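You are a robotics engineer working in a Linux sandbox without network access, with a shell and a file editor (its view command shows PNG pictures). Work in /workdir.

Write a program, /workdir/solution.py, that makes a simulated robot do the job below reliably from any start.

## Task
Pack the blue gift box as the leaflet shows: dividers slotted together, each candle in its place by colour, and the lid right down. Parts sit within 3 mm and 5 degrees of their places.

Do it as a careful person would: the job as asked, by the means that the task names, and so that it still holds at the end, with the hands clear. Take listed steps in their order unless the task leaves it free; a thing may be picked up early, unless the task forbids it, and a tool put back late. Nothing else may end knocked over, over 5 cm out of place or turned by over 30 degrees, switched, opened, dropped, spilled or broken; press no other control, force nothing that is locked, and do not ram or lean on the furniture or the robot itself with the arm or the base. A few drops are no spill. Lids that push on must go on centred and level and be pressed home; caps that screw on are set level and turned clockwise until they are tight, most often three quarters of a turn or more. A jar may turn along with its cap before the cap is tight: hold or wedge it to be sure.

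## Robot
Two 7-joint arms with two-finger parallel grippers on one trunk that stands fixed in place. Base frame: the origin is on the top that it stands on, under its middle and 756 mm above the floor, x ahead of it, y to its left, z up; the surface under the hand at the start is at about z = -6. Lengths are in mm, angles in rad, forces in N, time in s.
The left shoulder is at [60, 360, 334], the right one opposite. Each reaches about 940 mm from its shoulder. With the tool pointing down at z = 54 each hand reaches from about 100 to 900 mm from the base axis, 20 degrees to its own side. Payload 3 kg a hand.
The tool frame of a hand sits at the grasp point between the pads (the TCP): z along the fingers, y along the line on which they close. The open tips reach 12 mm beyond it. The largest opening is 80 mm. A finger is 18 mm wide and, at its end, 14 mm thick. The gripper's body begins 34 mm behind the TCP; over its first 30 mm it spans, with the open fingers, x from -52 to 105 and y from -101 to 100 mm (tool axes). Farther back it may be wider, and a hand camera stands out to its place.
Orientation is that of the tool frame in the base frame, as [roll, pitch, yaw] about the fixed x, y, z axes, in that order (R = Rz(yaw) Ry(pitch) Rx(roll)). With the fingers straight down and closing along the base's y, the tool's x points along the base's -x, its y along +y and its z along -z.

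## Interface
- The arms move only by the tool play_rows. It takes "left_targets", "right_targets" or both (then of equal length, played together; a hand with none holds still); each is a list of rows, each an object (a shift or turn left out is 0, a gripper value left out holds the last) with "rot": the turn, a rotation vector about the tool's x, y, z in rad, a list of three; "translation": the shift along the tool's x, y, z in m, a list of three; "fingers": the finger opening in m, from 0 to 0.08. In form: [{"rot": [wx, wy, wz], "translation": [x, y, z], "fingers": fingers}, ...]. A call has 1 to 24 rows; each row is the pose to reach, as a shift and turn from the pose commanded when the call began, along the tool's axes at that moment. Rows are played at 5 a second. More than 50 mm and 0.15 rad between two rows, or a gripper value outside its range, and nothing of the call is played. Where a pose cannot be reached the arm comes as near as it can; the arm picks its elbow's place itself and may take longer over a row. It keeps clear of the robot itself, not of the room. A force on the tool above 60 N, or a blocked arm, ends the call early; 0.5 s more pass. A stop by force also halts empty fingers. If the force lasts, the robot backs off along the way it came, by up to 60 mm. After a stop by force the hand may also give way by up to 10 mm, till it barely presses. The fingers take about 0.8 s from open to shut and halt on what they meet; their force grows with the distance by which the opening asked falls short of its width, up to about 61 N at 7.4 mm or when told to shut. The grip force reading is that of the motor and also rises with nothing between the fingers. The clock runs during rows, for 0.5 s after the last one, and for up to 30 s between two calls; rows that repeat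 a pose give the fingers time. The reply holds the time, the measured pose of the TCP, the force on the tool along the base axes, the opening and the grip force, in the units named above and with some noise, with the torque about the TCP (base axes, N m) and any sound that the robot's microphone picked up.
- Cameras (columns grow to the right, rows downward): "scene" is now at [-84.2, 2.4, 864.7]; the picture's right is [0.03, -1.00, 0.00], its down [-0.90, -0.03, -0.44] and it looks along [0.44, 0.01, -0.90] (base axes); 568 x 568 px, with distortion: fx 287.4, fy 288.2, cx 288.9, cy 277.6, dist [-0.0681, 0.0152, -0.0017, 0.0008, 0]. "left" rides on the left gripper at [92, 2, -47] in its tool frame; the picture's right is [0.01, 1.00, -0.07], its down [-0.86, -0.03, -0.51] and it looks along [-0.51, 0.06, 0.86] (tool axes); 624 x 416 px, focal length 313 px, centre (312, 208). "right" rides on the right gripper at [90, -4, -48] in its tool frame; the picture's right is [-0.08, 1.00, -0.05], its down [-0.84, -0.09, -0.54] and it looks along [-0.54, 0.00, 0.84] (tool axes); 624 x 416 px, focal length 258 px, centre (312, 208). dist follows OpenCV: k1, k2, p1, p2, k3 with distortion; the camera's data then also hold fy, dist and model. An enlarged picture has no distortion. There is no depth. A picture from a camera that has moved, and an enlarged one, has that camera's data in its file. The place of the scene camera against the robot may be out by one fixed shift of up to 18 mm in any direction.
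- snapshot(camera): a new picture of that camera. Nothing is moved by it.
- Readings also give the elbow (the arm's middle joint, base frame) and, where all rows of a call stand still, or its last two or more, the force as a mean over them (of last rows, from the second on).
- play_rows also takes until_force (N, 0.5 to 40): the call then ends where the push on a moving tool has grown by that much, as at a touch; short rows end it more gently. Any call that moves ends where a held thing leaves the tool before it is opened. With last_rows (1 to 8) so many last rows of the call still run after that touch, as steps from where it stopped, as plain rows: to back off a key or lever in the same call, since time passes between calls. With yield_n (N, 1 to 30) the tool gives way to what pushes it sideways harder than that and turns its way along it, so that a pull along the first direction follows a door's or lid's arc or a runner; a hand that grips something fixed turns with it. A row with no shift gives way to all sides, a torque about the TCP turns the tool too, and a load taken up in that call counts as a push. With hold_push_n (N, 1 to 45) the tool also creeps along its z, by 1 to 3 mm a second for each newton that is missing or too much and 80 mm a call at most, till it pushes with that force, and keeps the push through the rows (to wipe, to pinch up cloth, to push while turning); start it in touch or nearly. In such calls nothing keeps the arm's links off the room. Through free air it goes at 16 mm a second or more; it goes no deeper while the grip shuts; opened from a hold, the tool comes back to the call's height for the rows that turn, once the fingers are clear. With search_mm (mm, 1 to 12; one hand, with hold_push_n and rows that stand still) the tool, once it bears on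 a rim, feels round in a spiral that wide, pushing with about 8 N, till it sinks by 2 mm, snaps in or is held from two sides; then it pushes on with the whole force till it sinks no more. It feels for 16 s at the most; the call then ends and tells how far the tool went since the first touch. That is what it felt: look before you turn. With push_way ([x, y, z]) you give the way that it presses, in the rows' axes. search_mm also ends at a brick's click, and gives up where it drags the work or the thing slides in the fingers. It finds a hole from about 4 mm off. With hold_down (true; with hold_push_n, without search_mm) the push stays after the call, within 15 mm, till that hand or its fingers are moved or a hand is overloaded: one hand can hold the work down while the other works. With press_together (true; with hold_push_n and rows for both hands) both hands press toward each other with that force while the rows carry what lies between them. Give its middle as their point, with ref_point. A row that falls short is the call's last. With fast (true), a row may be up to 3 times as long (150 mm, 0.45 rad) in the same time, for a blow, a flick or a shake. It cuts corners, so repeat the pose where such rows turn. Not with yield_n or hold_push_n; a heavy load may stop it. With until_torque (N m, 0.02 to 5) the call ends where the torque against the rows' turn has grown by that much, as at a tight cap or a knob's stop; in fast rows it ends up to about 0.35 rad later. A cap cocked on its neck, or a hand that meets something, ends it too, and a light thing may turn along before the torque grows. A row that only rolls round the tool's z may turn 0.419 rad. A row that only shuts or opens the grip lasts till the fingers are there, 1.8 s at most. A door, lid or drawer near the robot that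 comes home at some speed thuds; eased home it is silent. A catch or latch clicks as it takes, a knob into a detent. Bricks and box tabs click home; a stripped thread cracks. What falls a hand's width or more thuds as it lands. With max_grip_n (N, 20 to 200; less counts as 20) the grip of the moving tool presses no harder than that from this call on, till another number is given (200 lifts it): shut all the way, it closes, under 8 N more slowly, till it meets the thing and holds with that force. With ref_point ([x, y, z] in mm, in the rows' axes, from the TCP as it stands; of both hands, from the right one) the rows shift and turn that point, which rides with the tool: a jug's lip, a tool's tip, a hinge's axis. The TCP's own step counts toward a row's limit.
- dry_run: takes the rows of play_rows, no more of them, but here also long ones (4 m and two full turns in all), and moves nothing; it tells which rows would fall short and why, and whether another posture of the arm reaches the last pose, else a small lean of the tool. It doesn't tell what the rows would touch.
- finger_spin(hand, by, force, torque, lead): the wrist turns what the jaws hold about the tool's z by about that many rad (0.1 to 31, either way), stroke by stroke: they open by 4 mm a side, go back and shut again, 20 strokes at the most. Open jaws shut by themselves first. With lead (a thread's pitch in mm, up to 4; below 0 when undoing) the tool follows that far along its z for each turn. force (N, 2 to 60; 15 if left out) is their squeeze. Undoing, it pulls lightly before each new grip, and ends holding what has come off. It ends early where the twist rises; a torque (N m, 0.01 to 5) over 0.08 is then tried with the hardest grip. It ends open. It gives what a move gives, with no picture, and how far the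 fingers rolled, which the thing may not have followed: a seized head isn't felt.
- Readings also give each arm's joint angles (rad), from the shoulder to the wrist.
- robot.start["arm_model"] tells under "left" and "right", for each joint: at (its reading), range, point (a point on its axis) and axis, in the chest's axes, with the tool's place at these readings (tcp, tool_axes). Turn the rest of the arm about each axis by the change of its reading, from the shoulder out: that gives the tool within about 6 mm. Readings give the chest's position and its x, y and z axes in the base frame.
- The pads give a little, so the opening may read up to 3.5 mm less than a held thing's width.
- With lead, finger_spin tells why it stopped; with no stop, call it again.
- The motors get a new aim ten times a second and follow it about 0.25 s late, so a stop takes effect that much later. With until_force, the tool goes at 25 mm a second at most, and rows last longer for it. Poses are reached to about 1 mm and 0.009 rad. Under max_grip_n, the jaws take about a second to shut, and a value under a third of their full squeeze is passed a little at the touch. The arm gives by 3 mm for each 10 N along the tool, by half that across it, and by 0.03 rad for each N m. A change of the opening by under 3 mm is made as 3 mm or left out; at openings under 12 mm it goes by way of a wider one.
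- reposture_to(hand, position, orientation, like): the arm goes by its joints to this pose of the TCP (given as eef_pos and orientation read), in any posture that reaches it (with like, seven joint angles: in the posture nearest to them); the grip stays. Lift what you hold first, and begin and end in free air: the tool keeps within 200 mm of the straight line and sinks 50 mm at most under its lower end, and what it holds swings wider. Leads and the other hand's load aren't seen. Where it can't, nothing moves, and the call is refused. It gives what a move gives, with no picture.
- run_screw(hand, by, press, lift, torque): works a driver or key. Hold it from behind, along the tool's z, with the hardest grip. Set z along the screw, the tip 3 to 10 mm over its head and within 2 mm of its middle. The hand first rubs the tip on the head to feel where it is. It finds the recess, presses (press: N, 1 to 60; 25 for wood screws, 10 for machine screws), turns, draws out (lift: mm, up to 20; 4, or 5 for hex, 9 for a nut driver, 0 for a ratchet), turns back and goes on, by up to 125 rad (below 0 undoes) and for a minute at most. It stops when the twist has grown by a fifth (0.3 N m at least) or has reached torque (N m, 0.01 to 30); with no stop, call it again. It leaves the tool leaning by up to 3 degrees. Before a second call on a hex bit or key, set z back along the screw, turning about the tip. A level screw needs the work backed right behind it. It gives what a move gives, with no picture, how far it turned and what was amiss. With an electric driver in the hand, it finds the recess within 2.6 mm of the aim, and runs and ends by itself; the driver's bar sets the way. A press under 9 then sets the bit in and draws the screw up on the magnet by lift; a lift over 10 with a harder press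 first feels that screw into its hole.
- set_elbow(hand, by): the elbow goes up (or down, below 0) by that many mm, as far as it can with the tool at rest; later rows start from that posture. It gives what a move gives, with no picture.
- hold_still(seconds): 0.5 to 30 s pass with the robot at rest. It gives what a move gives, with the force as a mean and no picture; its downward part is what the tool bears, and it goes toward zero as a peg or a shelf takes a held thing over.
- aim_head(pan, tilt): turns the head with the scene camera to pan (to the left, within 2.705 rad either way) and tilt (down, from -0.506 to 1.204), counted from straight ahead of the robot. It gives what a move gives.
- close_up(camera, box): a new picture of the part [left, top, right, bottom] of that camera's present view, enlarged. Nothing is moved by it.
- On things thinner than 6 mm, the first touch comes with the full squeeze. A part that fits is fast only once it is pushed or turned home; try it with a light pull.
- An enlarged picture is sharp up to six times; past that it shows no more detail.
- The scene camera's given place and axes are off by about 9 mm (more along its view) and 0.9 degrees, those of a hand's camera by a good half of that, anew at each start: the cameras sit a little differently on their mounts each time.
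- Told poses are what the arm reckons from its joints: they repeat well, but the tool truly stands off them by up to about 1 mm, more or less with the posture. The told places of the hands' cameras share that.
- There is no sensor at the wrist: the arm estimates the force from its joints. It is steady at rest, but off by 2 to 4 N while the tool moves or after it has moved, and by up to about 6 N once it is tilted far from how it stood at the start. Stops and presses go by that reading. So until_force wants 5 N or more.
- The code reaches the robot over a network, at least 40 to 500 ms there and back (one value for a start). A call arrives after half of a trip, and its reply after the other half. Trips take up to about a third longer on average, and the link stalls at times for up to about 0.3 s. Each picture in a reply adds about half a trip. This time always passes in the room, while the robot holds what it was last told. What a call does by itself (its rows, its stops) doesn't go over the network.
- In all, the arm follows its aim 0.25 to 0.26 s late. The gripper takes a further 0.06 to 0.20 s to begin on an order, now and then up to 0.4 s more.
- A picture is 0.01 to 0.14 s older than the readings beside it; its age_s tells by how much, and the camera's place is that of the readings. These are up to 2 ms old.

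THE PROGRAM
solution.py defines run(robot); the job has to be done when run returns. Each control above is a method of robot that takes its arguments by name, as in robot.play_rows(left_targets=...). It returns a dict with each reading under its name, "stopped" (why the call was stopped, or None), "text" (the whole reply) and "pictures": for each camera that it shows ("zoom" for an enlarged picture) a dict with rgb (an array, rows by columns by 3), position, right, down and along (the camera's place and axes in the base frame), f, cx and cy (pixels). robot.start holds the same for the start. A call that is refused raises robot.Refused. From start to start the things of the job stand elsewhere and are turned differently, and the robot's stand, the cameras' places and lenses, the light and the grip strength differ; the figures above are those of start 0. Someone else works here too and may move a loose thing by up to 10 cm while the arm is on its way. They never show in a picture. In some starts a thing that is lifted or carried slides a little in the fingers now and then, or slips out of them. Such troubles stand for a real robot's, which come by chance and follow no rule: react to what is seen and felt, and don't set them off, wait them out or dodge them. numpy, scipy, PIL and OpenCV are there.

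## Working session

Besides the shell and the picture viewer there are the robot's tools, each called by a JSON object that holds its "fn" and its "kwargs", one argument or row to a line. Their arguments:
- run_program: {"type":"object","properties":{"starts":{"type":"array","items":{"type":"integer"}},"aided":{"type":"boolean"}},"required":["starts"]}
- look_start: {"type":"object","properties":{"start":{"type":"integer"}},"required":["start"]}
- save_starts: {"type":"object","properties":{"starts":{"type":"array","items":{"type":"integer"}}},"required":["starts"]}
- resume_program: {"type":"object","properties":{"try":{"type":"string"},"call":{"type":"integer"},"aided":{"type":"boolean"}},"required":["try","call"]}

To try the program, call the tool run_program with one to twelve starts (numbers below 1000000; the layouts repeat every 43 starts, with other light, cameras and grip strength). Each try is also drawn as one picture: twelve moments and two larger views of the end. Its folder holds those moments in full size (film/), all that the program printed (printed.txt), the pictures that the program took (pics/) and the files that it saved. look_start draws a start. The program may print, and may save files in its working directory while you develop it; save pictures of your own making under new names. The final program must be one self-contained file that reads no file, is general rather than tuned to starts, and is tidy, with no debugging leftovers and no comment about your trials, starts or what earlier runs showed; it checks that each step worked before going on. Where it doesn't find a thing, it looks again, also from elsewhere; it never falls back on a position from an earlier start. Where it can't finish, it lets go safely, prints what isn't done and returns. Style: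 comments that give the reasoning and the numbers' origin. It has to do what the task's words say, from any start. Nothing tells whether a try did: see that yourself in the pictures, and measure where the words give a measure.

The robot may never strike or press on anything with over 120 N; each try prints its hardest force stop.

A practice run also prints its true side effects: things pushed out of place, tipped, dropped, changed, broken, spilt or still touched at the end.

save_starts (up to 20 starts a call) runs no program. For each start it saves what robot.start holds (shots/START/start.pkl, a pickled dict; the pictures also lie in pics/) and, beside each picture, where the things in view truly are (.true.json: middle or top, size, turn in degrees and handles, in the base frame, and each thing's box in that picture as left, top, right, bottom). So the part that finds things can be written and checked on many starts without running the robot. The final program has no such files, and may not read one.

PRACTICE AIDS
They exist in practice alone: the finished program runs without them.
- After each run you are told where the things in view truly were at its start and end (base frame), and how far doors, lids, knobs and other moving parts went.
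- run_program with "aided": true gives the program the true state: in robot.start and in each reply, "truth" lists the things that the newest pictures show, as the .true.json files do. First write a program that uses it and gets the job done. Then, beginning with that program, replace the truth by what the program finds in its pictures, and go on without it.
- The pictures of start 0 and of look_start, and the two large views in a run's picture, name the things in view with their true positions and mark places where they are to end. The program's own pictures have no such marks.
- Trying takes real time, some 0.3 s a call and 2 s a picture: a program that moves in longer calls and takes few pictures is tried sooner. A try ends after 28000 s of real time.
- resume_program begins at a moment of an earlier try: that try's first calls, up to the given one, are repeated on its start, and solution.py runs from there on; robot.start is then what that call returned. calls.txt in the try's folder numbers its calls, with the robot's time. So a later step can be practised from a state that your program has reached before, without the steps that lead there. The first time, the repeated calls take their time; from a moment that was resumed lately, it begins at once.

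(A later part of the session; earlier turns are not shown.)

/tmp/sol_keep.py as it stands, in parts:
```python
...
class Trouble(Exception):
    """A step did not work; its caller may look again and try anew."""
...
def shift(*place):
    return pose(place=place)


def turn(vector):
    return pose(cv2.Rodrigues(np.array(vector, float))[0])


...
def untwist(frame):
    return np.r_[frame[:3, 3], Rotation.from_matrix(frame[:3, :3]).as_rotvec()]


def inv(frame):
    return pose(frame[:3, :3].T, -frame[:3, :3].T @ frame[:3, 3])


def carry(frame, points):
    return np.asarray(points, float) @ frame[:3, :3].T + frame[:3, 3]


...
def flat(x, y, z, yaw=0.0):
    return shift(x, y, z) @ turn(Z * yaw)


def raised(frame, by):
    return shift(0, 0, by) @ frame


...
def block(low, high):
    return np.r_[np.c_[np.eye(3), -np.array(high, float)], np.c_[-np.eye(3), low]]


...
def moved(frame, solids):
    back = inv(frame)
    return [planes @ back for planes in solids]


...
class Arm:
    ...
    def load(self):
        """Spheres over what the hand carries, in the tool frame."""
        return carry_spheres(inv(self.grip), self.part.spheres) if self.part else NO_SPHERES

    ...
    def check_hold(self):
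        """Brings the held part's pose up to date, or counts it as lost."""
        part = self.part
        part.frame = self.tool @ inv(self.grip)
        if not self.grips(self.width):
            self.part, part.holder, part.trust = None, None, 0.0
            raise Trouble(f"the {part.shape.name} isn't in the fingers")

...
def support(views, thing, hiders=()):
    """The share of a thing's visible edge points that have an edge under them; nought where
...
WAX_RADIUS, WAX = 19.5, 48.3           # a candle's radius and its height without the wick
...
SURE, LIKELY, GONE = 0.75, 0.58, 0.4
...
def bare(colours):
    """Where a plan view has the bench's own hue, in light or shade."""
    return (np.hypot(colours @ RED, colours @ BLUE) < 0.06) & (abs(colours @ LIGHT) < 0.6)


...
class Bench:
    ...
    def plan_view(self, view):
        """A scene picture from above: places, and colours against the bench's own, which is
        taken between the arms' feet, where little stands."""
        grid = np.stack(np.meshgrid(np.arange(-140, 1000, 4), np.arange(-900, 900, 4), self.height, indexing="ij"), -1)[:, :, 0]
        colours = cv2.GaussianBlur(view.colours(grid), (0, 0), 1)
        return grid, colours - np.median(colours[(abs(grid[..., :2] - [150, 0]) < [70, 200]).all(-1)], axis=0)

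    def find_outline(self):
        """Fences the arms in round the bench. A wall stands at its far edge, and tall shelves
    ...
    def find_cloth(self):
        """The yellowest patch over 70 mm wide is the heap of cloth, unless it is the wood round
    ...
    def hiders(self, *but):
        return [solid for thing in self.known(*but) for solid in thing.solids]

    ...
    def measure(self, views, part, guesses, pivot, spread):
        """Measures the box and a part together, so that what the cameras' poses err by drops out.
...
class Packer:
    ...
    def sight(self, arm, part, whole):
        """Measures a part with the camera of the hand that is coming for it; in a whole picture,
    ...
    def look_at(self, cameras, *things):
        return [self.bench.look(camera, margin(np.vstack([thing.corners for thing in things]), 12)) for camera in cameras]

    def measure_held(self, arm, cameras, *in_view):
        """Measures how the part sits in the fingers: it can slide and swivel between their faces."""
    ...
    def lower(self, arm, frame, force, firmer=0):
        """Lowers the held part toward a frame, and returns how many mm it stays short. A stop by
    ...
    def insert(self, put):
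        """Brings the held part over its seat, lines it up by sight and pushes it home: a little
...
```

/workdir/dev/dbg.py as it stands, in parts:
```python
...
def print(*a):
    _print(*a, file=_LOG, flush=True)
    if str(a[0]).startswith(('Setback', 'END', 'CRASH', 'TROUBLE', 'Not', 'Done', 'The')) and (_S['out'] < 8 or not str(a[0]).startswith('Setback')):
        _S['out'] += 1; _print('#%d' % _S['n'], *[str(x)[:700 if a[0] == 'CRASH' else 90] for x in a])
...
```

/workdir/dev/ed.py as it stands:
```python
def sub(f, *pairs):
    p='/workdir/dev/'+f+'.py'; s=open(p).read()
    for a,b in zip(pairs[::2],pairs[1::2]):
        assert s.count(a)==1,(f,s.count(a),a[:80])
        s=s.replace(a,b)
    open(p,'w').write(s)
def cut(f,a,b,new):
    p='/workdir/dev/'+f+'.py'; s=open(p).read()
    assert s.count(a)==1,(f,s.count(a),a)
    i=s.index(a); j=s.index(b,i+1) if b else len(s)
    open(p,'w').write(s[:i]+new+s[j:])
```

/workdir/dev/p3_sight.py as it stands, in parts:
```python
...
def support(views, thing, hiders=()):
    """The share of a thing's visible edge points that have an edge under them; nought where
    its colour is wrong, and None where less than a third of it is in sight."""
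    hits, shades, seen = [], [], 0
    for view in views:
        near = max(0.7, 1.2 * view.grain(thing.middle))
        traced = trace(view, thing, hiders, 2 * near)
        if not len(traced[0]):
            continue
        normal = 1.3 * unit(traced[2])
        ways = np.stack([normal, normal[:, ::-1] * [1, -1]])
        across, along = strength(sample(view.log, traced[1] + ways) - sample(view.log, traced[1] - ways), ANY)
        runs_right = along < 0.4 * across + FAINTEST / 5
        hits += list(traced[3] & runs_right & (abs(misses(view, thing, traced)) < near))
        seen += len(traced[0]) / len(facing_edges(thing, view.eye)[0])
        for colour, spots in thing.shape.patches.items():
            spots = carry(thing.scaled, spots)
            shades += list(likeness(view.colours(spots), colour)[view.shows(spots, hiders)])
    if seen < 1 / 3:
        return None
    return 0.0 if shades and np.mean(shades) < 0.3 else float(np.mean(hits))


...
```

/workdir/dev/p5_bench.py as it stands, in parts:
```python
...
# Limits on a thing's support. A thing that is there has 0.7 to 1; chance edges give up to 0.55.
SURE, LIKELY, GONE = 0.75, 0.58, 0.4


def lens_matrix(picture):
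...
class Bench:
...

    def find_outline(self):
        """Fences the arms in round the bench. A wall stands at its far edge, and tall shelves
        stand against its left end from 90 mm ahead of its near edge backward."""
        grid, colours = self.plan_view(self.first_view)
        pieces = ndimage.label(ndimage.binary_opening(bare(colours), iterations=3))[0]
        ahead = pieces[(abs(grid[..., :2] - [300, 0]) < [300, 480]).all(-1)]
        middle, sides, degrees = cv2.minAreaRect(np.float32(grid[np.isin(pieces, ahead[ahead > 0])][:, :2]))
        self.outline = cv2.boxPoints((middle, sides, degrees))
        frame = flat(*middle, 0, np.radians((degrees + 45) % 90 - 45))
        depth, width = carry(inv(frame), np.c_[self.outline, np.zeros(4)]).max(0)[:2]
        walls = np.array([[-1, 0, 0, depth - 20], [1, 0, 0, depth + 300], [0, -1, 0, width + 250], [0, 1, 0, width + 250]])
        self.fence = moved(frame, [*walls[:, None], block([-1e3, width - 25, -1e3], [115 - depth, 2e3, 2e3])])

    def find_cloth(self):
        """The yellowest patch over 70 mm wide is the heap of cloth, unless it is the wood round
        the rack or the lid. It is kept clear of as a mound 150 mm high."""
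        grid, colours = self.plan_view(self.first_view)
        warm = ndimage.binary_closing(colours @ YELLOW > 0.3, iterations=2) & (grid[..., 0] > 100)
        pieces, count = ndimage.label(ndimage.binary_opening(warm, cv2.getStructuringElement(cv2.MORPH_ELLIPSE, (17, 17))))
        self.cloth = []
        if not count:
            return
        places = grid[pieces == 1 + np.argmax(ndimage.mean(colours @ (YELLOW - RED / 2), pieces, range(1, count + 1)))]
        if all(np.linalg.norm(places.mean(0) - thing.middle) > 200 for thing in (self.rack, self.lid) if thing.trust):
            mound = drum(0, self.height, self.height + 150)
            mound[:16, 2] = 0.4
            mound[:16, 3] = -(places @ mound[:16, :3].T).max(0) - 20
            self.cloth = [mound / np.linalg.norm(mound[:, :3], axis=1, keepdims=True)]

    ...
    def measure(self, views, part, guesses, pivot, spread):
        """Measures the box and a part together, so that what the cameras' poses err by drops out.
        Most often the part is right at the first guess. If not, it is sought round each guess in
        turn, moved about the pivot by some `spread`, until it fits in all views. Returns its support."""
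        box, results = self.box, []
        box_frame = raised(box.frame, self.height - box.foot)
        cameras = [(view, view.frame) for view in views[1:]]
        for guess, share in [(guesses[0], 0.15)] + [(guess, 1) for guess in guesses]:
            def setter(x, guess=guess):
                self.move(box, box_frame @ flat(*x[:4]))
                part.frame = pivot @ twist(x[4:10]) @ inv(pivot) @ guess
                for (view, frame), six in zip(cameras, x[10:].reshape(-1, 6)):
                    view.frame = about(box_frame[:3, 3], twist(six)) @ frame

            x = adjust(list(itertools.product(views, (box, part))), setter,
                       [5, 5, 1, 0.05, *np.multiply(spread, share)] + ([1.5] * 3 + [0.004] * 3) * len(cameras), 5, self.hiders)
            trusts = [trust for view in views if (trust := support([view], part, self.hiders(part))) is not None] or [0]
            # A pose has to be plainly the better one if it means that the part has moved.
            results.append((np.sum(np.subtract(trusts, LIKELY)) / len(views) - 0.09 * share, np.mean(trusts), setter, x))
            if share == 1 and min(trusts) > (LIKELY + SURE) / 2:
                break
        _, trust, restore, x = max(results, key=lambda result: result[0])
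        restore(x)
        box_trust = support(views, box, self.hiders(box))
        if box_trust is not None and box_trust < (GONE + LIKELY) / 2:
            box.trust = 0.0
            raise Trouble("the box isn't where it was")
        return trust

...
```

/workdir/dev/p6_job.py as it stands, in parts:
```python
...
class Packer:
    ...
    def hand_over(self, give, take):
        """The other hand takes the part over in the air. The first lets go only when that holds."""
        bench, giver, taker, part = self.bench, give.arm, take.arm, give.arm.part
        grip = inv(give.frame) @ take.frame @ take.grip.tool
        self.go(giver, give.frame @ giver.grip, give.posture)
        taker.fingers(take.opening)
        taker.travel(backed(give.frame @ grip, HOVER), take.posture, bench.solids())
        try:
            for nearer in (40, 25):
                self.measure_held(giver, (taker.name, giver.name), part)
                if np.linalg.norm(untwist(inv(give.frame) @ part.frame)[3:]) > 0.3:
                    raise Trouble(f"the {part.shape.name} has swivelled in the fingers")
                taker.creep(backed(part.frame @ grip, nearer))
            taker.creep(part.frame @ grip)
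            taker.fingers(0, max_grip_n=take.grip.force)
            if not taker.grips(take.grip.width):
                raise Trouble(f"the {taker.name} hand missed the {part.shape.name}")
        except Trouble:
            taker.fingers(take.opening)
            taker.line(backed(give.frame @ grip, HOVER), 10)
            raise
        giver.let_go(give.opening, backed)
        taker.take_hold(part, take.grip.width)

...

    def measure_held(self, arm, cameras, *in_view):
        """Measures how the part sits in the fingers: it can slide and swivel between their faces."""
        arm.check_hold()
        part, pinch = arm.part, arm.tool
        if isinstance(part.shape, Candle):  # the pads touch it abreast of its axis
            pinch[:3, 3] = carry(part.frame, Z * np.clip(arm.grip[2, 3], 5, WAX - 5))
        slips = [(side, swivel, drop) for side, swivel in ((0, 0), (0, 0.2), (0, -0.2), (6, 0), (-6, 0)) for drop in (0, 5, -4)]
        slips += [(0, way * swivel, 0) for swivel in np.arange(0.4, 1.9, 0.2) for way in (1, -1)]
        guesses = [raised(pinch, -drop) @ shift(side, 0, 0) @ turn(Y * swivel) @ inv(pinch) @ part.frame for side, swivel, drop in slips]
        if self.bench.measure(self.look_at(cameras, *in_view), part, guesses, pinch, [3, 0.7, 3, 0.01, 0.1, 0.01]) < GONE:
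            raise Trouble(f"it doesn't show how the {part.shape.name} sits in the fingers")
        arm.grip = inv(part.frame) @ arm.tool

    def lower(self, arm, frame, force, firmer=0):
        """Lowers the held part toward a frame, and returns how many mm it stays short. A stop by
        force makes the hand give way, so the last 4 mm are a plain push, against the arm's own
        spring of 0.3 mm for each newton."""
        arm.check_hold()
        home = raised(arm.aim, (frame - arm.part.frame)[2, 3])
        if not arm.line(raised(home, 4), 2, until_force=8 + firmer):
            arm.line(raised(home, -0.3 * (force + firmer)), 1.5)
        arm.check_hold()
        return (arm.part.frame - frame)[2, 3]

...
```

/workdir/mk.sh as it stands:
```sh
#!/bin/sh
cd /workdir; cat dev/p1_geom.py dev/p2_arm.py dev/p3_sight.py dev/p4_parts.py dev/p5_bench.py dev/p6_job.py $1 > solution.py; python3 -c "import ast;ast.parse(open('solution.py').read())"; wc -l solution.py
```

```bash
cd /workdir && cat dev/p1_geom.py dev/p2_arm.py
```

```text
import collections
import contextlib
import copy
import functools
import itertools

import cv2
import numpy as np
from scipy import ndimage
from scipy.spatial.distance import cdist
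from scipy.spatial.transform import Rotation

HANDS = ("left", "right")
X, Y, Z = np.eye(3)


class Trouble(Exception):
    """A step did not work; its caller may look again and try anew."""


class Blocked(Trouble):
    """An arm has no free way to where it should go."""


# ---------------------------------------------------------------- geometry
# Poses are 4 x 4 matrices, lengths are in mm. A solid is convex and is kept as its planes
# (rows n, d with n.p + d > 0 outside), which serves both for clearance and for sight lines.

def unit(v):
    v = np.asarray(v, float)
    return v / (np.linalg.norm(v, axis=-1, keepdims=True) + 1e-12)


def pose(turn_matrix=np.eye(3), place=(0, 0, 0)):
    out = np.eye(4)
    out[:3, :3], out[:3, 3] = turn_matrix, place
    return out


def shift(*place):
    return pose(place=place)


def turn(vector):
    return pose(cv2.Rodrigues(np.array(vector, float))[0])


def twist(six):
    """The pose made of a shift (first three) and a rotation vector (last three)."""
    return shift(*six[:3]) @ turn(six[3:])


def untwist(frame):
    return np.r_[frame[:3, 3], Rotation.from_matrix(frame[:3, :3]).as_rotvec()]


def inv(frame):
    return pose(frame[:3, :3].T, -frame[:3, :3].T @ frame[:3, 3])


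def carry(frame, points):
    return np.asarray(points, float) @ frame[:3, :3].T + frame[:3, 3]


def about(point, move):
    """A move whose turn goes about a point instead of the origin."""
    return shift(*point) @ move @ shift(*-point)


def flat(x, y, z, yaw=0.0):
    return shift(x, y, z) @ turn(Z * yaw)


def raised(frame, by):
    return shift(0, 0, by) @ frame


def backed(tool, by):
    return tool @ shift(0, 0, -by)


def yaw_of(frame):
    return np.arctan2(frame[1, 0], frame[0, 0])


DOWN = pose(np.diag([-1.0, 1.0, -1.0]))  # the tool with its fingers straight down


def block(low, high):
    return np.r_[np.c_[np.eye(3), -np.array(high, float)], np.c_[-np.eye(3), low]]


def drum(radius, bottom, top):
    a = np.arange(16) * np.pi / 8
    return np.r_[np.c_[np.cos(a), np.sin(a), 0 * a, 0 * a - radius],
                 [[0, 0, 1, -top], [0, 0, -1, bottom]]]


def moved(frame, solids):
    back = inv(frame)
    return [planes @ back for planes in solids]


def clearance(centres, radii, solids):
    """The least gap between spheres (..., n, 3) and solids; it errs low beside an edge."""
    points = centres.reshape(-1, 3).T
    gap = np.full(points.shape[1], 1e3)
    for planes in solids:
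        gap = np.minimum(gap, (planes[:, :3] @ points + planes[:, 3:]).max(0))
    return (gap.reshape(centres.shape[:-1]) - radii).min(-1)


def sphere_gap(centres, radii, others):
    """The least gap between spheres (..., n, 3) and other spheres (rows x, y, z, r)."""
    spans = cdist(centres.reshape(-1, 3), others[:, :3]) - others[:, 3]
    return (spans.min(1).reshape(centres.shape[:-1]) - radii).min(-1)


def apart(balls, others):
    return sphere_gap(balls[:, :3], balls[:, 3], others)


def spheres(xs, ys, zs, radius):
    return np.array([(*p, radius) for p in itertools.product(xs, ys, zs)], float)


def swept(frames, balls):
    """The centres of spheres at each of several frames, and their radii."""
    frames = np.asarray(frames)
    return balls[:, :3] @ np.swapaxes(frames[..., :3, :3], -1, -2) + frames[..., None, :3, 3], balls[:, 3]


def carry_spheres(frame, balls):
    return np.c_[carry(frame, balls[:, :3]), balls[:, 3]]


# -------------------------------------------------------------- kinematics

def spin(axis, angles):
    return Rotation.from_rotvec(np.outer(angles, axis)).as_matrix()


def apply(turns, vectors):
    return (turns @ vectors[..., None])[..., 0]


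def angle_about(axis, u, v):
    """The turn about the axis that brings u nearest to v."""
    return np.arctan2(np.cross(u, v) @ axis, (u * v).sum(-1) - (u @ axis) * (v @ axis))


def two_angles(first, second, u, v, branch):
    """Turns about two crossing axes that take u to v (Paden and Kahan's second problem)."""
    c, normal = first @ second, np.cross(first, second)
    a = (v @ first - c * (u @ second)) / (1 - c * c)
    b = (u @ second - c * (v @ first)) / (1 - c * c)
    rest = ((v * v).sum(-1) - a * a - b * b - 2 * a * b * c) / (1 - c * c)
    via = np.outer(a, first) + np.outer(b, second) + np.outer(branch * np.sqrt(abs(rest)), normal)
    return angle_about(first, via, v), angle_about(second, u, via), rest > 0


class Chain:
    """One arm's joints, from the arm model that the robot gives at the start."""

    def __init__(self, model, chest):
        self.at = np.array(model["at"])
        self.low, self.high = np.array(model["range"]).T
        self.point = carry(chest, model["point"])
        self.axis = unit(np.array(model["axis"]) @ chest[:3, :3].T)
        axes = Rotation.from_matrix(np.array(model["tool_axes"]).T).as_matrix()
        self.tool = chest @ pose(axes, model["tcp"])

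    def forward(self, postures):
        """Tool poses, joint points and joint axes for rows of joint angles."""
        change = np.atleast_2d(postures) - self.at
        link = np.tile(np.eye(4), (len(change), 1, 1))
        points, axes = [], []
        for point, axis, angles in zip(self.point, self.axis, change.T):
            points.append(link[:, :3, :3] @ point + link[:, :3, 3])
            axes.append(link[:, :3, :3] @ axis)
            link[:, :3, :3] = link[:, :3, :3] @ spin(axis, angles)
            link[:, :3, 3] = points[-1] - link[:, :3, :3] @ point
        return link @ self.tool, points, axes

    def postures(self, tool, margin=0.05):
        """All postures for a tool pose. The last joint is swept; the rest then follows in
        closed form, as three axes meet in the shoulder and two in the wrist."""
        a, (shoulder, elbow, wrist, flange) = self.axis, self.point[[0, 3, 4, 6]]
        sweep = np.arange(self.low[6] + margin, self.high[6] - margin, 0.03) - self.at[6]
        q7, wrist_branch, shoulder_branch = (g.ravel() for g in np.meshgrid(sweep, [-1, 1], [-1, 1]))
        whole = tool @ inv(self.tool)
        link6 = whole[:3, :3] @ spin(a[6], -q7)
        reach = carry(whole, flange) + link6 @ (wrist - flange) - shoulder
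        upper, fore = np.linalg.norm(shoulder - elbow), np.linalg.norm(wrist - elbow)
        bend = (upper ** 2 + fore ** 2 - (reach ** 2).sum(1)) / (2 * upper * fore)
        folded = angle_about(a[3], wrist - elbow, shoulder - elbow)
        q4 = folded - np.sign(folded) * np.arccos(np.clip(bend, -1, 1))
        q5, q6, wrist_ok = two_angles(a[4], a[5], apply(link6.transpose(0, 2, 1), -reach),
                                      spin(a[3], -q4) @ (shoulder - elbow) + elbow - wrist, wrist_branch)
        link3 = link6 @ spin(a[5], -q6) @ spin(a[4], -q5) @ spin(a[3], -q4)
        q1, q2, shoulder_ok = two_angles(a[0], a[1], a[2], link3 @ a[2], shoulder_branch)
        q3 = angle_about(a[2], a[1], spin(a[1], -q2) @ spin(a[0], -q1) @ link3 @ a[1])
        q = (np.c_[q1, q2, q3, q4, q5, q6, q7] + self.at - self.low) % (2 * np.pi) + self.low
        inside = ((q > self.low + margin - 1e-6) & (q < self.high - margin)).all(1)
        return q[inside & wrist_ok & shoulder_ok & (abs(bend) < 0.99)]

    def strain(self, postures):
        """How awkward postures are: joints near their ends, a low elbow, a stretched arm, a
        forearm rolled onto its back or folded sideways against the robot's body."""
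        room = np.minimum(postures - self.low, self.high - postures)
        _, points, axes = self.forward(postures)
        stretch = np.linalg.norm(points[4] - points[0], axis=1) / self.length()
        return (3 * np.exp(-room / 0.15).sum(1) + 4 * axes[3][:, 2] ** 2
                + 0.3 * postures[:, 2] ** 2 + 3 * np.exp((stretch - 1) / 0.02)
                + 5 * (points[3][:, 2] < points[0][:, 2]) + 3 * np.maximum(0, abs(postures[:, 4]) - 1.5)
                + 5 * ((abs(postures[:, 2]) > 1.2) & (postures[:, 3] > 2.8) & (postures[:, 4] < 0)))

    def length(self):
        shoulder, elbow, wrist = self.point[[0, 3, 4]]
        return np.linalg.norm(shoulder - elbow) + np.linalg.norm(wrist - elbow)

    def links(self, postures):
        """Tool poses, and spheres (centres, radii) that cover the arm from shoulder to wrist.
        The links are about 120 mm thick in the pictures, and twice that across the joints."""
        tools, p, a = self.forward(postures)
        along = a[4] * ((p[3] - p[4]) * a[4]).sum(1, keepdims=True)
        balls = [(p[0] + side * 65 * a[1], 62) for side in (-1, 0, 1)]
        balls += [(p[0] + t * (p[2] - p[0]), 62) for t in (0.25, 0.5, 0.75)]
        balls += [(p[3] + side * 50 * a[3], 62) for side in (-1, 1)]
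        balls += [(p[4] + t * along, 58) for t in (1, 0.8, 0.6, 0.4, 0.2, 0)]
        balls += [(p[4] + t * along + side * 75 * a[5], 50) for side in (-1, 1) for t in (0, 0.25)]
        return tools, np.stack([b[0] for b in balls], 1), np.array([b[1] for b in balls], float)


# ------------------------------------------------------------------ motion

NO_SPHERES = np.zeros((0, 4))
HOVER = 75       # how far short of a grip the hand stops to look: the part then fills its picture
ELBOW_ROOM = 45  # between the two arms: the robot stops an arm some 30 mm short of the other
POLE = np.r_[spheres([-20], [0], range(0, 900, 60), 50), spheres([40], [0], [0], 40)]  # carries the head


def hand_spheres(gap, mount, camera_radius=21):
    """Spheres over fingers, gripper body, camera and flange, in the tool frame. The sizes are
    those of the robot's description; the body's slim waist is measured from pictures."""
    inner = gap / 2
    both = lambda *ys: [side * (inner + y) for side in (-1, 1) for y in ys]
    camera = mount[:3, 3] - 14 * Z
    return np.r_[spheres([-6, 0, 6], both(3, 11), [-3, 9], 3.3),
                 spheres([-4, 4], both(15), [-14], 6), spheres([-4, 4], both(18), [-26], 7),
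                 spheres([0], np.linspace(-82, 82, 11), [-55], 22),
                 spheres([0], np.linspace(-72, 72, 5), [-76], 32),
                 spheres([-41], [-7, 7], [-48, -64], 13),
                 [(*camera, camera_radius), (60, 0, -75, 18), (0, 0, -130, 50), (0, 0, -180, 55), (0, 0, -235, 55)],
                 spheres([0], [-55, 55], [-128], 35)]


class Arm:
    """One arm: its readings, its camera's mount, and moves that keep clear of known things."""

    def __init__(self, rig, name):
        self.rig, self.name = rig, name
        start = rig.readings
        self.side = 1 if name == "left" else -1
        self.chain = Chain(start["arm_model"][name],
                           pose(np.array(start["chest axes"]).T, start["chest position"]))
        self.aim = self.tool
        self.mount = inv(self.tool) @ told_pose(start["pictures"][name])
        self.part = self.grip = self.width = None  # what it holds, the tool's pose on that, the width there
        self.tries = 0                             # how often it has tried to put down what it holds
        self.failures = []                         # tool poses at which something went wrong
        self.bulk = np.array([ball for ball in hand_spheres(0, self.mount) if ball[3] > 24 or ball[0] > 70])
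        x, y, _ = self.chain.point[0]
        self.column = np.r_[spheres([x], [y], range(70, 300, 35), 60), spheres([x - 20, x - 80], [y], [10], 92)]
        self.guard = drum(105, 25, 400) @ shift(-x, -y, 0)  # round the column: the robot lets no hand in

    def read(self, what):
        return np.array(self.rig.readings[f"{self.name}_{what}"])

    @property
    def tool(self):
        return pose(Rotation.from_euler("xyz", self.read("orientation")).as_matrix(), self.read("eef_pos"))

    @property
    def gap(self):
        return float(self.read("finger_gap"))

    @property
    def other(self):
        return self.rig.arms["left" if self.name == "right" else "right"]

    @property
    def load(self):
        """Spheres over what the hand carries, in the tool frame."""
        return carry_spheres(inv(self.grip), self.part.spheres) if self.part else NO_SPHERES

    def body(self, posture=None, gap=None):
        """Spheres over links and hand, as the arm stands now or in a given posture."""
        tools, centres, radii = self.chain.links(self.read("joint angles") if posture is None else posture)
        hand = hand_spheres(self.gap if gap is None else gap, self.mount)
        return np.r_[np.c_[centres[0], radii], carry_spheres(self.tool if posture is None else tools[0], hand)]

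    def looking(self, point, yaw, distance, tilt=0.0):
        """The tool pose that has a point in the middle of the hand camera's picture."""
        attitude = turn(Z * yaw) @ DOWN @ turn(Y * tilt)
        return shift(*(point - carry(attitude @ self.mount, [0, 0, distance]))) @ attitude

    def hand_room(self, tools, solids, gap):
        """The hand's clearance at tool poses, from things and from the robot's fixed parts. The
        robot's own guard takes the camera to be smaller than it is."""
        hand = swept(tools, hand_spheres(gap, self.mount))
        return np.min([clearance(*hand, solids), sphere_gap(*hand, POLE),
                       clearance(*swept(tools, hand_spheres(gap, self.mount, 15)), [self.guard, self.other.guard])], axis=0)

    def link_room(self, postures, solids, beside):
        """The links' clearance from things, from the robot itself and from `beside` (spheres)."""
        tools, centres, radii = self.chain.links(postures)
        room = np.minimum(clearance(centres[:, 3:], radii[3:], solids + [self.other.guard]),  # the shoulder stays put
                          sphere_gap(centres, radii, np.r_[POLE, beside]) - 10)
        hand, sizes = swept(tools, self.bulk)
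        spans = np.linalg.norm(hand[:, :, None] - centres[:, None, :6], axis=-1)  # shoulder and upper arm
        return np.minimum(room, (spans - sizes[:, None] - radii[:6]).min((1, 2)))

    def plan(self, tools, solids, beside=NO_SPHERES):
        """(cost, posture) for the first tool pose, such that the others follow without a change
        of posture; the cost is infinite where there is none."""
        postures = costs = None
        for tool in tools[::-1]:
            options = self.chain.postures(tool)
            if len(options):
                options = options[self.link_room(options, solids, beside) > 12]
            if not len(options):
                return np.inf, None
            strain = self.chain.strain(options)
            if postures is not None:
                jump = np.linalg.norm(options[:, None] - postures, axis=-1)
                strain = np.maximum(strain, (costs + np.where(jump < 1.2, 2 * jump ** 2, np.inf)).min(1))
            postures, costs = options, strain
        costs = costs + 0.25 * np.linalg.norm(postures - self.read("joint angles"), axis=1)
        return costs.min(), postures[costs.argmin()]

    def route(self, goal, solids):
        """Closely spaced postures from here to the goal: straight through joint space where
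        that is free, else by the shortest of many random detours."""
        start, hand = self.read("joint angles"), np.r_[hand_spheres(self.gap, self.mount), self.load]
        beside = np.r_[self.other.body(), carry_spheres(self.other.tool, self.other.load)] + [0, 0, 0, 20]
        if apart(self.body(goal), beside) + 20 < ELBOW_ROOM - 5:
            raise Blocked(f"the {self.other.name} arm is in the way")

        def room(postures):
            tools = self.chain.forward(postures)[0]
            return np.min([self.link_room(postures, solids, beside), sphere_gap(*swept(tools, hand), beside),
                           clearance(*swept(tools, hand), solids), self.hand_room(tools, [], self.gap)], axis=0)

        ends = np.minimum(room(np.array([start, goal])), 20) - 2
        random = np.random.default_rng(0)
        thirds = np.linspace(start, goal, 4)[1:3]
        bends = random.normal(size=(400, 1, 7)) + 0.5 * random.normal(size=(400, 2, 7))
        detours = np.clip(thirds + bends * np.linspace(0, 0.7, 400)[:, None, None],
                          self.chain.low + 0.06, self.chain.high - 0.06)
        for vias in detours:
            knots = [start, *vias, goal]
            path = np.vstack([np.linspace(a, b, 2 + int(abs(b - a).max() / 0.08))
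                              for a, b in zip(knots, knots[1:])])
            # 18 mm are kept, except close to an end that is itself tighter.
            near = np.linalg.norm(path[:, None] - [start, goal], axis=-1)
            needed = np.minimum(18, (ends + 15 * near).min(1))
            if (room(path[::4]) > needed[::4]).all() and (room(path) > needed).all():
                return path
        raise Blocked(f"no free way for the {self.name} arm")

    def travel(self, tool, posture, solids):
        """Goes through free air by the joints, in legs so short that the robot's own way
        between their ends is the one that was checked."""
        path = self.route(posture, solids)
        tools = self.chain.forward(path)[0]
        tools[-1] = tool
        places = tools[:, :3, 3]

        def off_chord(points):
            return np.linalg.norm(np.cross(points - points[0], unit(points[-1] - points[0])), axis=1).max()

        def one_leg(i, j):
            steps = path[i:j + 1] - path[i]
            bent = np.linalg.norm(steps - np.outer(steps @ unit(steps[-1]), unit(steps[-1])), axis=1).max()
            sinks = min(places[i, 2], places[j, 2]) - places[i:j + 1, 2].min()
            return bent < 0.01 and sinks < 30 and off_chord(places[i:j + 1]) < 140

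        i = 0
        while i < len(path) - 1:
            j = next((j for j in range(len(path) - 1, i, -1) if one_leg(i, j)), i + 1)
            while j > i and not self.hop(tools[j], path[j]):
                j = (i + j) // 2
            if j == i:
                j += 1
                self.glide(tools[j])
            i = j

    def hop(self, tool, posture):
        """One leg by the joints. Returns False where the robot finds no way for it."""
        try:
            reply = self.rig.call("reposture_to", hand=self.name, position=tool[:3, 3].tolist(), like=posture.tolist(),
                                  orientation=Rotation.from_matrix(tool[:3, :3]).as_euler("xyz").tolist())
        except Trouble:
            return False
        self.aim = self.tool if reply["stopped"] else tool
        if reply["stopped"]:
            raise Trouble(f"the {self.name} arm was stopped: {reply['stopped']}")
        return True

    def rows(self, tool, step):
        move = untwist(inv(self.aim) @ tool)
        count = max(np.linalg.norm(move[:3]) / step, np.linalg.norm(move[3:]) / 0.1, 1)
        count = min(24, int(np.ceil(count)))
        return [{"translation": (move[:3] * k / count / 1000).tolist(), "rot": (move[3:] * k / count).tolist()}
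                for k in range(1, count + 1)]

    def reaches(self, tool):
        return "fall short" not in self.rig.call("dry_run", **{f"{self.name}_targets": self.rows(tool, 20)})["text"]

    def line(self, tool, step=20, **options):
        """A straight move of `step` mm a row. Returns why it stopped early, or None."""
        reply = self.rig.call("play_rows", **{f"{self.name}_targets": self.rows(tool, step)}, **options)
        stopped = reply["stopped"] or ("out of reach" if "out of reach" in reply["text"] else None)
        self.aim = self.tool if stopped else tool
        return stopped

    def settle(self, tool, within):
        """Comes down onto a pose until the readings agree with it. The joints stick by about
        0.5 mm against the way they last went, so each try ends going down, as the next move will."""
        aim = tool
        for _ in range(4):
            self.glide(raised(aim, 8))
            self.glide(aim, 3)
            miss = untwist(inv(self.tool) @ tool)
            if max(np.linalg.norm((tool - self.tool)[:2, 3]), 60 * np.linalg.norm(miss[3:])) < within:
                break
            aim = tool @ inv(self.tool) @ aim

    def glide(self, tool, step=20, **options):
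        """A straight move through what should be free air."""
        stopped = self.line(tool, step, **options)
        if stopped:
            raise Trouble(f"the {self.name} arm was stopped: {stopped}")

    def creep(self, tool):
        """The same close to things. It ends at a touch: 9 N is twice what the force reading errs by."""
        self.glide(tool, 4, until_force=9)

    def fingers(self, gap, **options):
        self.rig.call("play_rows", **{f"{self.name}_targets": [{"fingers": gap / 1000}] * 2}, **options)

    @contextlib.contextmanager
    def trying(self, tool):
        """Notes a tool pose at which the enclosed steps fail, so that the next plan differs."""
        try:
            yield
        except Trouble:
            self.failures.append(tool)
            raise

    def failures_near(self, tool):
        return sum(np.linalg.norm(untwist(inv(failed) @ tool) / [25, 25, 25, 0.35, 0.35, 0.35]) < 1 for failed in self.failures)

    def take_hold(self, part, width):
        self.part, self.grip, self.width, self.tries = part, inv(part.frame) @ self.tool, width, 0
        part.holder, part.lodged = self, False
        self.check_hold()

    def grips(self, width):
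        """Whether the opening fits a part's width; the pads give by up to 3.5 mm."""
        return max(width / 3, width - 5) < self.gap < width + 3

    def check_hold(self):
        """Brings the held part's pose up to date, or counts it as lost."""
        part = self.part
        part.frame = self.tool @ inv(self.grip)
        if not self.grips(self.width):
            self.part, part.holder, part.trust = None, None, 0.0
            raise Trouble(f"the {part.shape.name} isn't in the fingers")

    def lift(self, height):
        """Lifts the held part straight up till its foot is at a height, or as far as the arm can."""
        self.check_hold()
        self.line(raised(self.aim, max(0, height - self.part.foot)), 8)
        self.check_hold()

    def let_go(self, opening, way=raised):
        self.fingers(opening)
        self.part.holder, self.part = None, None
        self.line(way(self.aim, HOVER), 10)
        self.fingers(80)


class Rig:
    """The robot: its latest readings, its arms and its cameras."""

    def __init__(self, robot):
        self.robot = robot
        self.readings = dict(robot.start)
        self.lenses = dict(robot.start["pictures"])
        self.arms = {name: Arm(self, name) for name in HANDS}

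    def call(self, control, **arguments):
        try:
            reply = getattr(self.robot, control)(**arguments)
        except self.robot.Refused as refusal:
            raise Trouble(f"{control} was refused: {refusal}") from refusal
        self.readings.update(reply)
        return reply


def told_pose(picture):
    axes = np.array([picture["right"], picture["down"], picture["along"]]).T
    return pose(Rotation.from_matrix(axes).as_matrix(), picture["position"])
```

```bash
cd /workdir && cat dev/t19.py && cat dev/dbg.py && ./mk.sh && OMP_NUM_THREADS=1 python3 dev/t19.py
```

```text
import sys,pickle,glob,numpy as np
src=''.join(open('/workdir/dev/'+f).read() for f in ['p1_geom.py','p2_arm.py','p3_sight.py','p4_parts.py','p5_bench.py','p6_job.py'])
exec(src)
np.set_printoptions(precision=1,suppress=True,linewidth=220)
class R: pass
for s in range(31):
    r=R(); r.start=pickle.load(open(f'/workdir/shots/{s}/start.pkl','rb'))
    b=Packer(r).bench
    o=b.outline; (m,sides,deg)=cv2.minAreaRect(o)
    nl=o[np.argmax(o[:,1]-o[:,0])]
    print(s,np.array(m).round(),np.sort(sides).round(),round((deg+45)%90-45,1),'near-left',nl.round(),'elbow',r.start['left_elbow'],r.start['right_elbow'])


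# ======================= development wrapper (not part of the final program)
import pickle as _pk, time as _time, traceback as _tb
np.set_printoptions(precision=2, suppress=True, linewidth=200)
_S = dict(n=0, t=0, truth=[], out=0)
_LOG = open('log.txt', 'w'); _print = print
def print(*a):
    _print(*a, file=_LOG, flush=True)
    if str(a[0]).startswith(('Setback', 'END', 'CRASH', 'TROUBLE', 'Not', 'Done', 'The')) and (_S['out'] < 8 or not str(a[0]).startswith('Setback')):
        _S['out'] += 1; _print('#%d' % _S['n'], *[str(x)[:700 if a[0] == 'CRASH' else 90] for x in a])
def _true(part):
    name = {'box': 'gift box', 'lid': 'gift box lid', 'rack': 'divider board'}.get(part.shape.name, part.shape.name.replace('candle', 'votive'))
    mid = carry(part.scaled, [0, 0, {'lid': 31.9, 'box': 17.05}.get(part.shape.name, 28 if 'candle' in part.shape.name else 15.45)])
    T = [t for t in _S['truth'] if t['name'] == name and 'centre' in t]
    if not T: return ''
    t = min(T, key=lambda t: np.linalg.norm(mid - t['centre']))
    return ' ERR%s tilt %s' % ((mid - t['centre']).round(1), t.get('tilt'))
class _Rec:
    def __init__(s, robot): s.r, s.start, s.Refused, s.log = robot, robot.start, robot.Refused, []
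    def __getattr__(s, name):
        def f(**kw):
            _S['n'] += 1
            try: rep = getattr(s.r, name)(**kw)
            except s.Refused as e:
                s.log.append((name, kw, str(e))); print('#%d REFUSED' % _S['n'], name, e, {k: np.round(v, 2).tolist() for k, v in kw.items() if k in ('position', 'like')}); raise
            s.log.append((name, kw, dict(rep, pictures={c: {k: v for k, v in p.items() if k != 'rgb'} for c, p in rep.get('pictures', {}).items()})))
            _S['t'] = rep.get('time', _S['t'])
            if rep.get('truth'): _S['AIDED'] = 1; _S['truth'] = list(rep['truth'].values()) if isinstance(rep['truth'], dict) else rep['truth']
            extra = [l for l in rep['text'].split('\n') if 'heard' in l]
            if 'zoom' in rep.get('pictures', {}): _S['rgb'] = np.asarray(rep['pictures']['zoom']['rgb'])
            if (rep.get('stopped') and 'as much as was asked' not in rep['stopped']) or extra: print('#%d' % _S['n'], name, 'STOP', str(rep.get('stopped'))[:110], extra)
            return rep
        return f
def _fmt(a):
    if isinstance(a, Thing): return '%s@%s' % (a.shape.name, a.middle.round())
    if isinstance(a, (Arm, Shape)): return a.name
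    if isinstance(a, Reach): return 'R(%s %.1f o%.0f)' % (a.arm.name, a.cost, a.opening)
    if isinstance(a, np.ndarray): return str((untwist(a) * [1, 1, 1, 57.3, 57.3, 57.3]).round(1)) if a.shape == (4, 4) else str(a.round(1)) if a.size < 8 else '.'
    if isinstance(a, (tuple, list)): return '(' + ','.join(map(_fmt, a)) + ')'
    if isinstance(a, float): return '%.2f' % a
    return str(a) if isinstance(a, (str, int, bool, type(None), np.bool_)) else '.'
def _spy(cls, name, after=None, args=True):
    old = getattr(cls, name, None)
    if old is None: return
    def new(self, *a, **k):
        pre = ' '.join(map(_fmt, a)) if args else ''
        try:
            try: r = old(self, *a, **k)
            finally: _flush(getattr(self, 'bench', self))
        except Trouble as e:
            if not getattr(e, 'shown', 0): print('#%d t%.0f %s %s !! %s' % (_S['n'], _S['t'], name, pre, e)); e.shown = 1
            raise
        print('#%d t%.0f %s %s ->' % (_S['n'], _S['t'], name, pre), after(self, r, *a) if after else _fmt(r))
        return r
    setattr(cls, name, new)
_V = []
_look = Bench.look
def _look2(self, camera, points=None):
    v = _look(self, camera, points); v.n = _S['n']; v.rgb = _S['rgb']; v.camera = camera; _V.append(v); _W.append(v); del _V[:-6]; return v
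_W = []
def _flush(bench):
    while _W:
        v = _W.pop(); im = np.ascontiguousarray(v.rgb[..., ::-1])
        cv2.imwrite('r%03d.jpg' % v.n, im, [1, 92])
        for t in bench.known():
            rows = facing_edges(t, v.eye)[1]
            for p in v.project(rows[v.shows(rows[:, :3], bench.hiders(t)), :3]):
                cv2.circle(im, tuple(int(x) for x in np.round(p * 8)), 5, (0, 0, 255), -1, cv2.LINE_AA, 3)
        cv2.imwrite('o%03d.jpg' % v.n, im, [1, 92])
Bench.look = _look2
def _meas(self, r, arm, cameras, *a):
    b = self.bench; part = arm.part
    return '%s box %s grip %s sup %s gap %.1f %s' % (part.shape.name, _fmt(b.box.frame), _fmt(inv(arm.tool) @ part.frame @ turn(Z * (yaw_of(arm.tool @ DOWN) - yaw_of(part.frame))) @ DOWN), _fmt([support([v], t, b.hiders(t)) for t in (b.box, part) for v in _V[-2:]]), arm.gap, cameras[1] + _true(part))
_spy(Packer, 'measure_held', _meas, False)
def _deg(t): return np.degrees(np.arccos(-(t.frame @ t.grip.tool)[2, 2] * .99999))
def _rch(t): return '%s d%.1f c%.1f(%.0f deg) w%.0f' % (t.arm.name, t.grip.drawback, t.cost, _deg(t), t.grip.width) if t else 'NONE'
def _plan(self, r, *a): return '%s %s' % (_fmt(self.part), ' / '.join(map(_rch, r or [None])))
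_spy(Planner, 'fetch', _plan, False); _spy(Planner, 'exchange', _plan, False)
_spy(Packer, 'search', lambda s, r, *a: '; '.join('%s %.2f%s' % (_fmt(t), t.trust, '' if t.frame[2, 2] > .9 else ' LYING') for t in s.bench.things), False)
_spy(Packer, 'calibrate', lambda s, r, arm: '%s scene %s scale %.4f box %s' % (_fmt(s.bench.corrections[arm.name]), _fmt(s.bench.corrections['scene']), Thing.set_scale, _fmt(s.bench.box.frame)))
_spy(Packer, 'sight', lambda s, r, arm, part, *a: _fmt(r) + _true(part))
_spy(Packer, 'miss', lambda s, r, step, views: '%.2f' % r + _true(step.part) + ' sup ' + _fmt([support([v], step.part, s.bench.hiders(step.part)) for v in views]), False)
_locate = Bench.locate
def _locate2(self, views, part):
    if 'AIDED' in _S: _pk.dump(dict(views=[{k: x for k, x in v.__dict__.items() if k != 'log'} for v in views], part=self.things.index(part), things=[(t.frame, t.trust, bool(t.holder)) for t in self.things], scale=Thing.set_scale, height=self.height, board=self.board, truth=_S['truth']), open('loc%03d.pkl' % _S['n'], 'wb'))
    _locate(self, views, part)
Bench.locate = _locate2
_spy(Bench, 'locate', lambda s, r, views, part: '%d views %s %.2f z-axis %s' % (len(views), _fmt(part), part.trust, part.frame[:3, 2]) + _true(part), False)
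for _n in ('set_down', 'hand_over', 'find', 'overview'): _spy(Packer, _n)
_spy(Packer, 'lower', lambda s, r, arm, *a: '%.1f F%s' % (r, arm.read('ft_force')), False)
_spy(Bench, 'find_board', lambda s, r: len(s.board))
_spy(Bench, 'clearings')
_spy(Bench, 'read_leaflet')
_run = run
def run(robot):
    rec = _Rec(robot); t0 = _time.process_time()
    try: _run(rec)
    except Trouble as e: print('TROUBLE', e)
    except Exception: print('CRASH', _tb.format_exc()[-700:])
    finally:
        if type(robot).__name__ != 'Fake': _pk.dump((dict(robot.start), rec.log), open('rec.pkl', 'wb'))
        print('END calls %d sim %.0f s cpu %.0f s' % (_S['n'], _S['t'], _time.process_time() - t0))
2142 solution.py
0 [333.  19.] [ 810. 1222.] 5.5 near-left [-128.  588.] elbow [166.9, 329.1, 641.0] [70.0, -358.0, 660.1]
1 [381. -28.] [ 828. 1239.] 2.1 near-left [-55. 576.] elbow [149.2, 337.0, 647.0] [103.1, -353.1, 658.2]
2 [368.   3.] [ 831. 1241.] 4.9 near-left [-99. 586.] elbow [145.8, 332.0, 648.1] [106.1, -342.1, 657.1]
3 [386.  10.] [ 806. 1206.] 3.5 near-left [-53. 587.] elbow [165.9, 329.9, 642.1] [126.1, -354.1, 654.0]
4 [334.  50.] [ 828. 1243.] -1.8 near-left [-60. 685.] elbow [33.9, 354.0, 660.0] [97.1, -347.1, 658.0]
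5 [350. -30.] [ 814. 1225.] -6.3 near-left [ 13. 623.] elbow [120.0, 363.1, 655.0] [193.0, -299.0, 625.9]
6 [298.  67.] [ 814. 1223.] -0.4 near-left [-105.  681.] elbow [102.1, 365.0, 657.9] [205.1, -294.0, 619.0]
7 [301.  -5.] [ 802. 1200.] 2.0 near-left [-120.  581.] elbow [102.9, 363.0, 658.1] [142.9, -303.1, 645.1]
8 [276. 161.] [ 808. 1229.] -5.3 near-left [-69. 810.] elbow [-35.0, 334.0, 645.0] [213.0, -241.0, 597.0]
9 [332. 114.] [ 787. 1180.] -2.1 near-left [-40. 718.] elbow [41.8, 352.9, 660.1] [130.0, -311.0, 649.1]
10 [316.  18.] [ 816. 1228.] 0.0 near-left [-92. 632.] elbow [33.1, 350.1, 659.0] [193.2, -274.1, 620.0]
11 [393. -58.] [ 823. 1231.] 5.9 near-left [-80. 512.] elbow [122.9, 329.0, 653.0] [117.0, -358.2, 656.1]
12 [337.  98.] [ 794. 1196.] 2.0 near-left [-81. 682.] elbow [158.0, 307.1, 641.0] [106.2, -359.1, 657.0]
13 [360.  -6.] [ 841. 1256.] -2.1 near-left [-38. 637.] elbow [83.1, 352.0, 660.0] [188.0, -307.9, 630.1]
14 [370. -71.] [ 796. 1203.] 2.5 near-left [-53. 513.] elbow [-123.2, 369.2, 603.9] [-123.0, -369.0, 603.9]
15 [328.  14.] [ 808. 1212.] 0.0 near-left [-76. 620.] elbow [46.0, 340.0, 659.8] [85.0, -340.9, 658.8]
16 [366.  64.] [ 844. 1259.] -6.5 near-left [ 18. 737.] elbow [64.8, 361.9, 661.2] [158.8, -300.2, 638.7]
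17 [337.  40.] [ 844. 1260.] -4.0 near-left [-40. 698.] elbow [-43.0, 356.1, 644.2] [190.1, -303.9, 627.9]
18 [353.  27.] [ 814. 1225.] 5.5 near-left [-110.  597.] elbow [80.0, 361.2, 659.8] [131.0, -316.0, 650.0]
19 [353. -25.] [ 809. 1216.] 2.8 near-left [-80. 563.] elbow [152.8, 317.1, 644.1] [149.2, -352.9, 648.0]
20 [348.  93.] [ 805. 1210.] 2.8 near-left [-83. 677.] elbow [105.0, 356.8, 656.9] [190.9, -316.0, 629.9]
21 [317. -37.] [ 828. 1238.] 5.4 near-left [-154.  540.] elbow [49.8, 356.1, 660.1] [158.2, -253.1, 627.0]
22 [321.  58.] [ 824. 1235.] 4.2 near-left [-135.  644.] elbow [157.1, 339.9, 645.2] [81.0, -345.2, 660.1]
23 [331. -87.] [ 822. 1239.] 4.5 near-left [-128.  498.] elbow [44.1, 358.8, 660.1] [121.1, -324.8, 652.9]
24 [355.  38.] [ 804. 1210.] 5.8 near-left [-106.  600.] elbow [99.2, 360.1, 657.9] [232.0, -282.0, 600.0]
25 [368.  -8.] [ 804. 1209.] 3.4 near-left [-69. 571.] elbow [153.0, 353.9, 647.0] [79.1, -344.0, 660.0]
26 [354.  55.] [ 815. 1224.] 6.5 near-left [-120.  617.] elbow [218.0, 316.8, 616.0] [24.1, -356.1, 659.1]
27 [353. -11.] [ 799. 1216.] 2.4 near-left [-72. 580.] elbow [131.0, 351.9, 653.0] [136.1, -360.2, 652.1]
28 [334. -57.] [ 808. 1212.] 4.3 near-left [-113.  517.] elbow [110.0, 363.1, 657.3] [83.0, -333.0, 659.0]
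29 [340.  92.] [ 820. 1225.] -1.6 near-left [-52. 716.] elbow [18.9, 341.1, 657.9] [172.0, -243.1, 618.0]
30 [349.  -4.] [ 797. 1196.] -4.0 near-left [ -6. 620.] elbow [-4.0, 350.0, 654.1] [190.0, -309.1, 629.0]
```

```bash
cd /workdir && mkdir -p dev/old/v5 && cp dev/p[1-6]*.py dev/old/v5/ && python3 - <<'EOF'
import sys; sys.path.insert(0,'/workdir/dev')
from ed import *
cut('p5_bench','    def find_outline(self):','    def find_cloth(self):','''    def find_outline(self):
        """Fences the arms in round the bench. A wall stands at its far edge, with a ledge beyond
        its right end. Tall shelves touch its left end, from 90 mm ahead of its near edge backward."""
        grid, colours = self.plan_view(self.first_view)
        pieces = ndimage.label(ndimage.binary_opening(bare(colours), iterations=3))[0]
        ahead = pieces[(abs(grid[..., :2] - [300, 0]) < [300, 480]).all(-1)]
        middle, sides, degrees = cv2.minAreaRect(np.float32(grid[np.isin(pieces, ahead[ahead > 0])][:, :2]))
        self.outline, halves = cv2.boxPoints((middle, sides, degrees)), np.sort(sides) / 2
        depth, width = np.minimum(halves, HALF_BENCH)
        walls = np.array([[-1, 0, 0, depth - 20], [1, 0, 0, depth + 300], [0, -1, 0, width + 250], [0, 1, 0, width + 250]])
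        shelves = block([-1e3, width - 35, -1e3], [125 - depth, 2e3, 2e3])
        ledge = block([depth - 230, -2e3, 350], [2e3, -width - 20, 2e3])
        self.fence = moved(flat(*middle, 0, np.radians((degrees + 45) % 90 - 45)), [*walls[:, None], shelves, ledge])
        if abs(halves / HALF_BENCH - 1).max() > 0.08:  # badly seen, so the shelves may be right beside the shoulder
            self.fence.append(block([-1e3, 480, -1e3], [130, 2e3, 2e3]))

''')
sub('p5_bench','''SURE, LIKELY, GONE = 0.75, 0.58, 0.4
''','''SURE, LIKELY, GONE = 0.75, 0.58, 0.4
HALF_BENCH = np.array([400, 600])  # its top measures 800 by 1200 mm in the pictures
''',
'''        Most often the part is right at the first guess. If not, it is sought round each guess in
        turn, moved about the pivot by some `spread`, until it fits in all views. Returns its support."""''',
'''        Most often the part is right at the first guess. If not, it is sought round each guess in
        turn, moved about the pivot by some `spread`. Chance edges can fit a later guess in one
        view, so that counts only where it fits in all. Returns the part's support."""''',
'''            trusts = [trust for view in views if (trust := support([view], part, self.hiders(part))) is not None] or [0]
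''','''            trusts = [support([view], part, self.hiders(part)) for view in views]
            if guess is not guesses[0] and min(trust or 0 for trust in trusts) < LIKELY:
                continue
            trusts = [trust for trust in trusts if trust is not None] or [0]
''')
sub('p6_job','''                if np.linalg.norm(untwist(inv(give.frame) @ part.frame)[3:]) > 0.3:
                    raise Trouble(f"the {part.shape.name} has swivelled in the fingers")
''','')
cut('p6_job','    def measure_held(self','    def lower(self','''    def measure_held(self, arm, cameras, *in_view):
        """Measures how the part sits in the fingers: it can slide and swivel between their faces,
        a heavy candle even until it hangs. If it has moved by much, the plan for it is void."""
        arm.check_hold()
        part, pinch, before = arm.part, arm.tool, arm.part.corners
        slips = [(side, swivel, drop) for side, swivel in ((0, 0), (0, 0.2), (0, -0.2), (6, 0), (-6, 0)) for drop in (0, 5, -4)]
        if isinstance(part.shape, Candle):  # the pads touch it abreast of its axis
            pinch[:3, 3] = carry(part.frame, Z * np.clip(arm.grip[2, 3], 5, WAX - 5))
            slips += [(0, way * swivel, 0) for swivel in np.arange(0.4, 1.9, 0.2) for way in (1, -1)]
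        guesses = [raised(pinch, -drop) @ shift(side, 0, 0) @ turn(Y * swivel) @ inv(pinch) @ part.frame for side, swivel, drop in slips]
        if self.bench.measure(self.look_at(cameras, *in_view), part, guesses, pinch, [3, 0.7, 3, 0.01, 0.1, 0.01]) < GONE:
            raise Trouble(f"it doesn't show how the {part.shape.name} sits in the fingers")
        arm.grip = inv(part.frame) @ arm.tool
        if np.linalg.norm(part.corners - before, axis=1).max() > 15:
            raise Trouble(f"the {part.shape.name} has shifted in the fingers")

''')
sub('p3_sight','''    """The share of a thing's visible edge points that have an edge under them; nought where
    its colour is wrong, and None where less than a third of it is in sight."""''',
'''    """The share of a thing's visible edge points that have an edge under them; nought where
    a loose thing's colour is wrong, and None where less than a third of it is in sight."""''',
'''    return 0.0 if shades and np.mean(shades) < 0.3 else''','''    return 0.0 if shades and np.mean(shades) < 0.3 and not thing.holder else''')
EOF
./mk.sh dev/dbg.py; ls shots | wc -l; ls shots/0 shots/0/pics; python3 -c "
import json;d=json.load(open('/workdir/shots/0/pics/000_scene.true.json'));print(d if isinstance(d,list) else list(d.items())[:3])" | cut -c1-900
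```

```text
2254 solution.py
31
shots/0:
pics
start.pkl

shots/0/pics:
000_left.json
000_left.png
000_left.true.json
000_right.json
000_right.png
000_right.true.json
000_scene.json
000_scene.png
000_scene.true.json
[('time_s', 0.0), ('things', [{'name': 'gift box', 'centre': [330.0, 46.0, 11.0], 'size': [148.0, 101.0, 35.0], 'yaw': -172.0, 'tilt': 0, 'foot_top_z': [-6.0, 28.0], 'box': [262, 261, 298, 309]}, {'name': 'long divider', 'centre': [262.0, 252.0, 22.0], 'size': [136.0, 2.0, 31.0], 'yaw': 96.0, 'tilt': 0, 'foot_top_z': [7.0, 38.0], 'box': [189, 296, 234, 303]}, {'name': 'short divider', 'centre': [305.0, 257.0, 22.0], 'size': [90.0, 2.0, 31.0], 'yaw': 96.0, 'tilt': 0, 'foot_top_z': [7.0, 38.0], 'box': [197, 285, 227, 290]}, {'name': 'short divider', 'centre': [348.0, 261.0, 22.0], 'size': [90.0, 2.0, 31.0], 'yaw': 96.0, 'tilt': 0, 'foot_top_z': [7.0, 38.0], 'box': [198, 272, 227, 278]}, {'name': 'purple votive', 'centre': [330.0, -409.0, 33.0], 'size': [39.0, 39.0, 56.0], 'yaw': 140.0, 'tilt': 0, 'foot_top_z': [5.0, 61.0], 'box': [413, 276, 431, 293]}, {'name': 'cream votive', 'centre': [3
```

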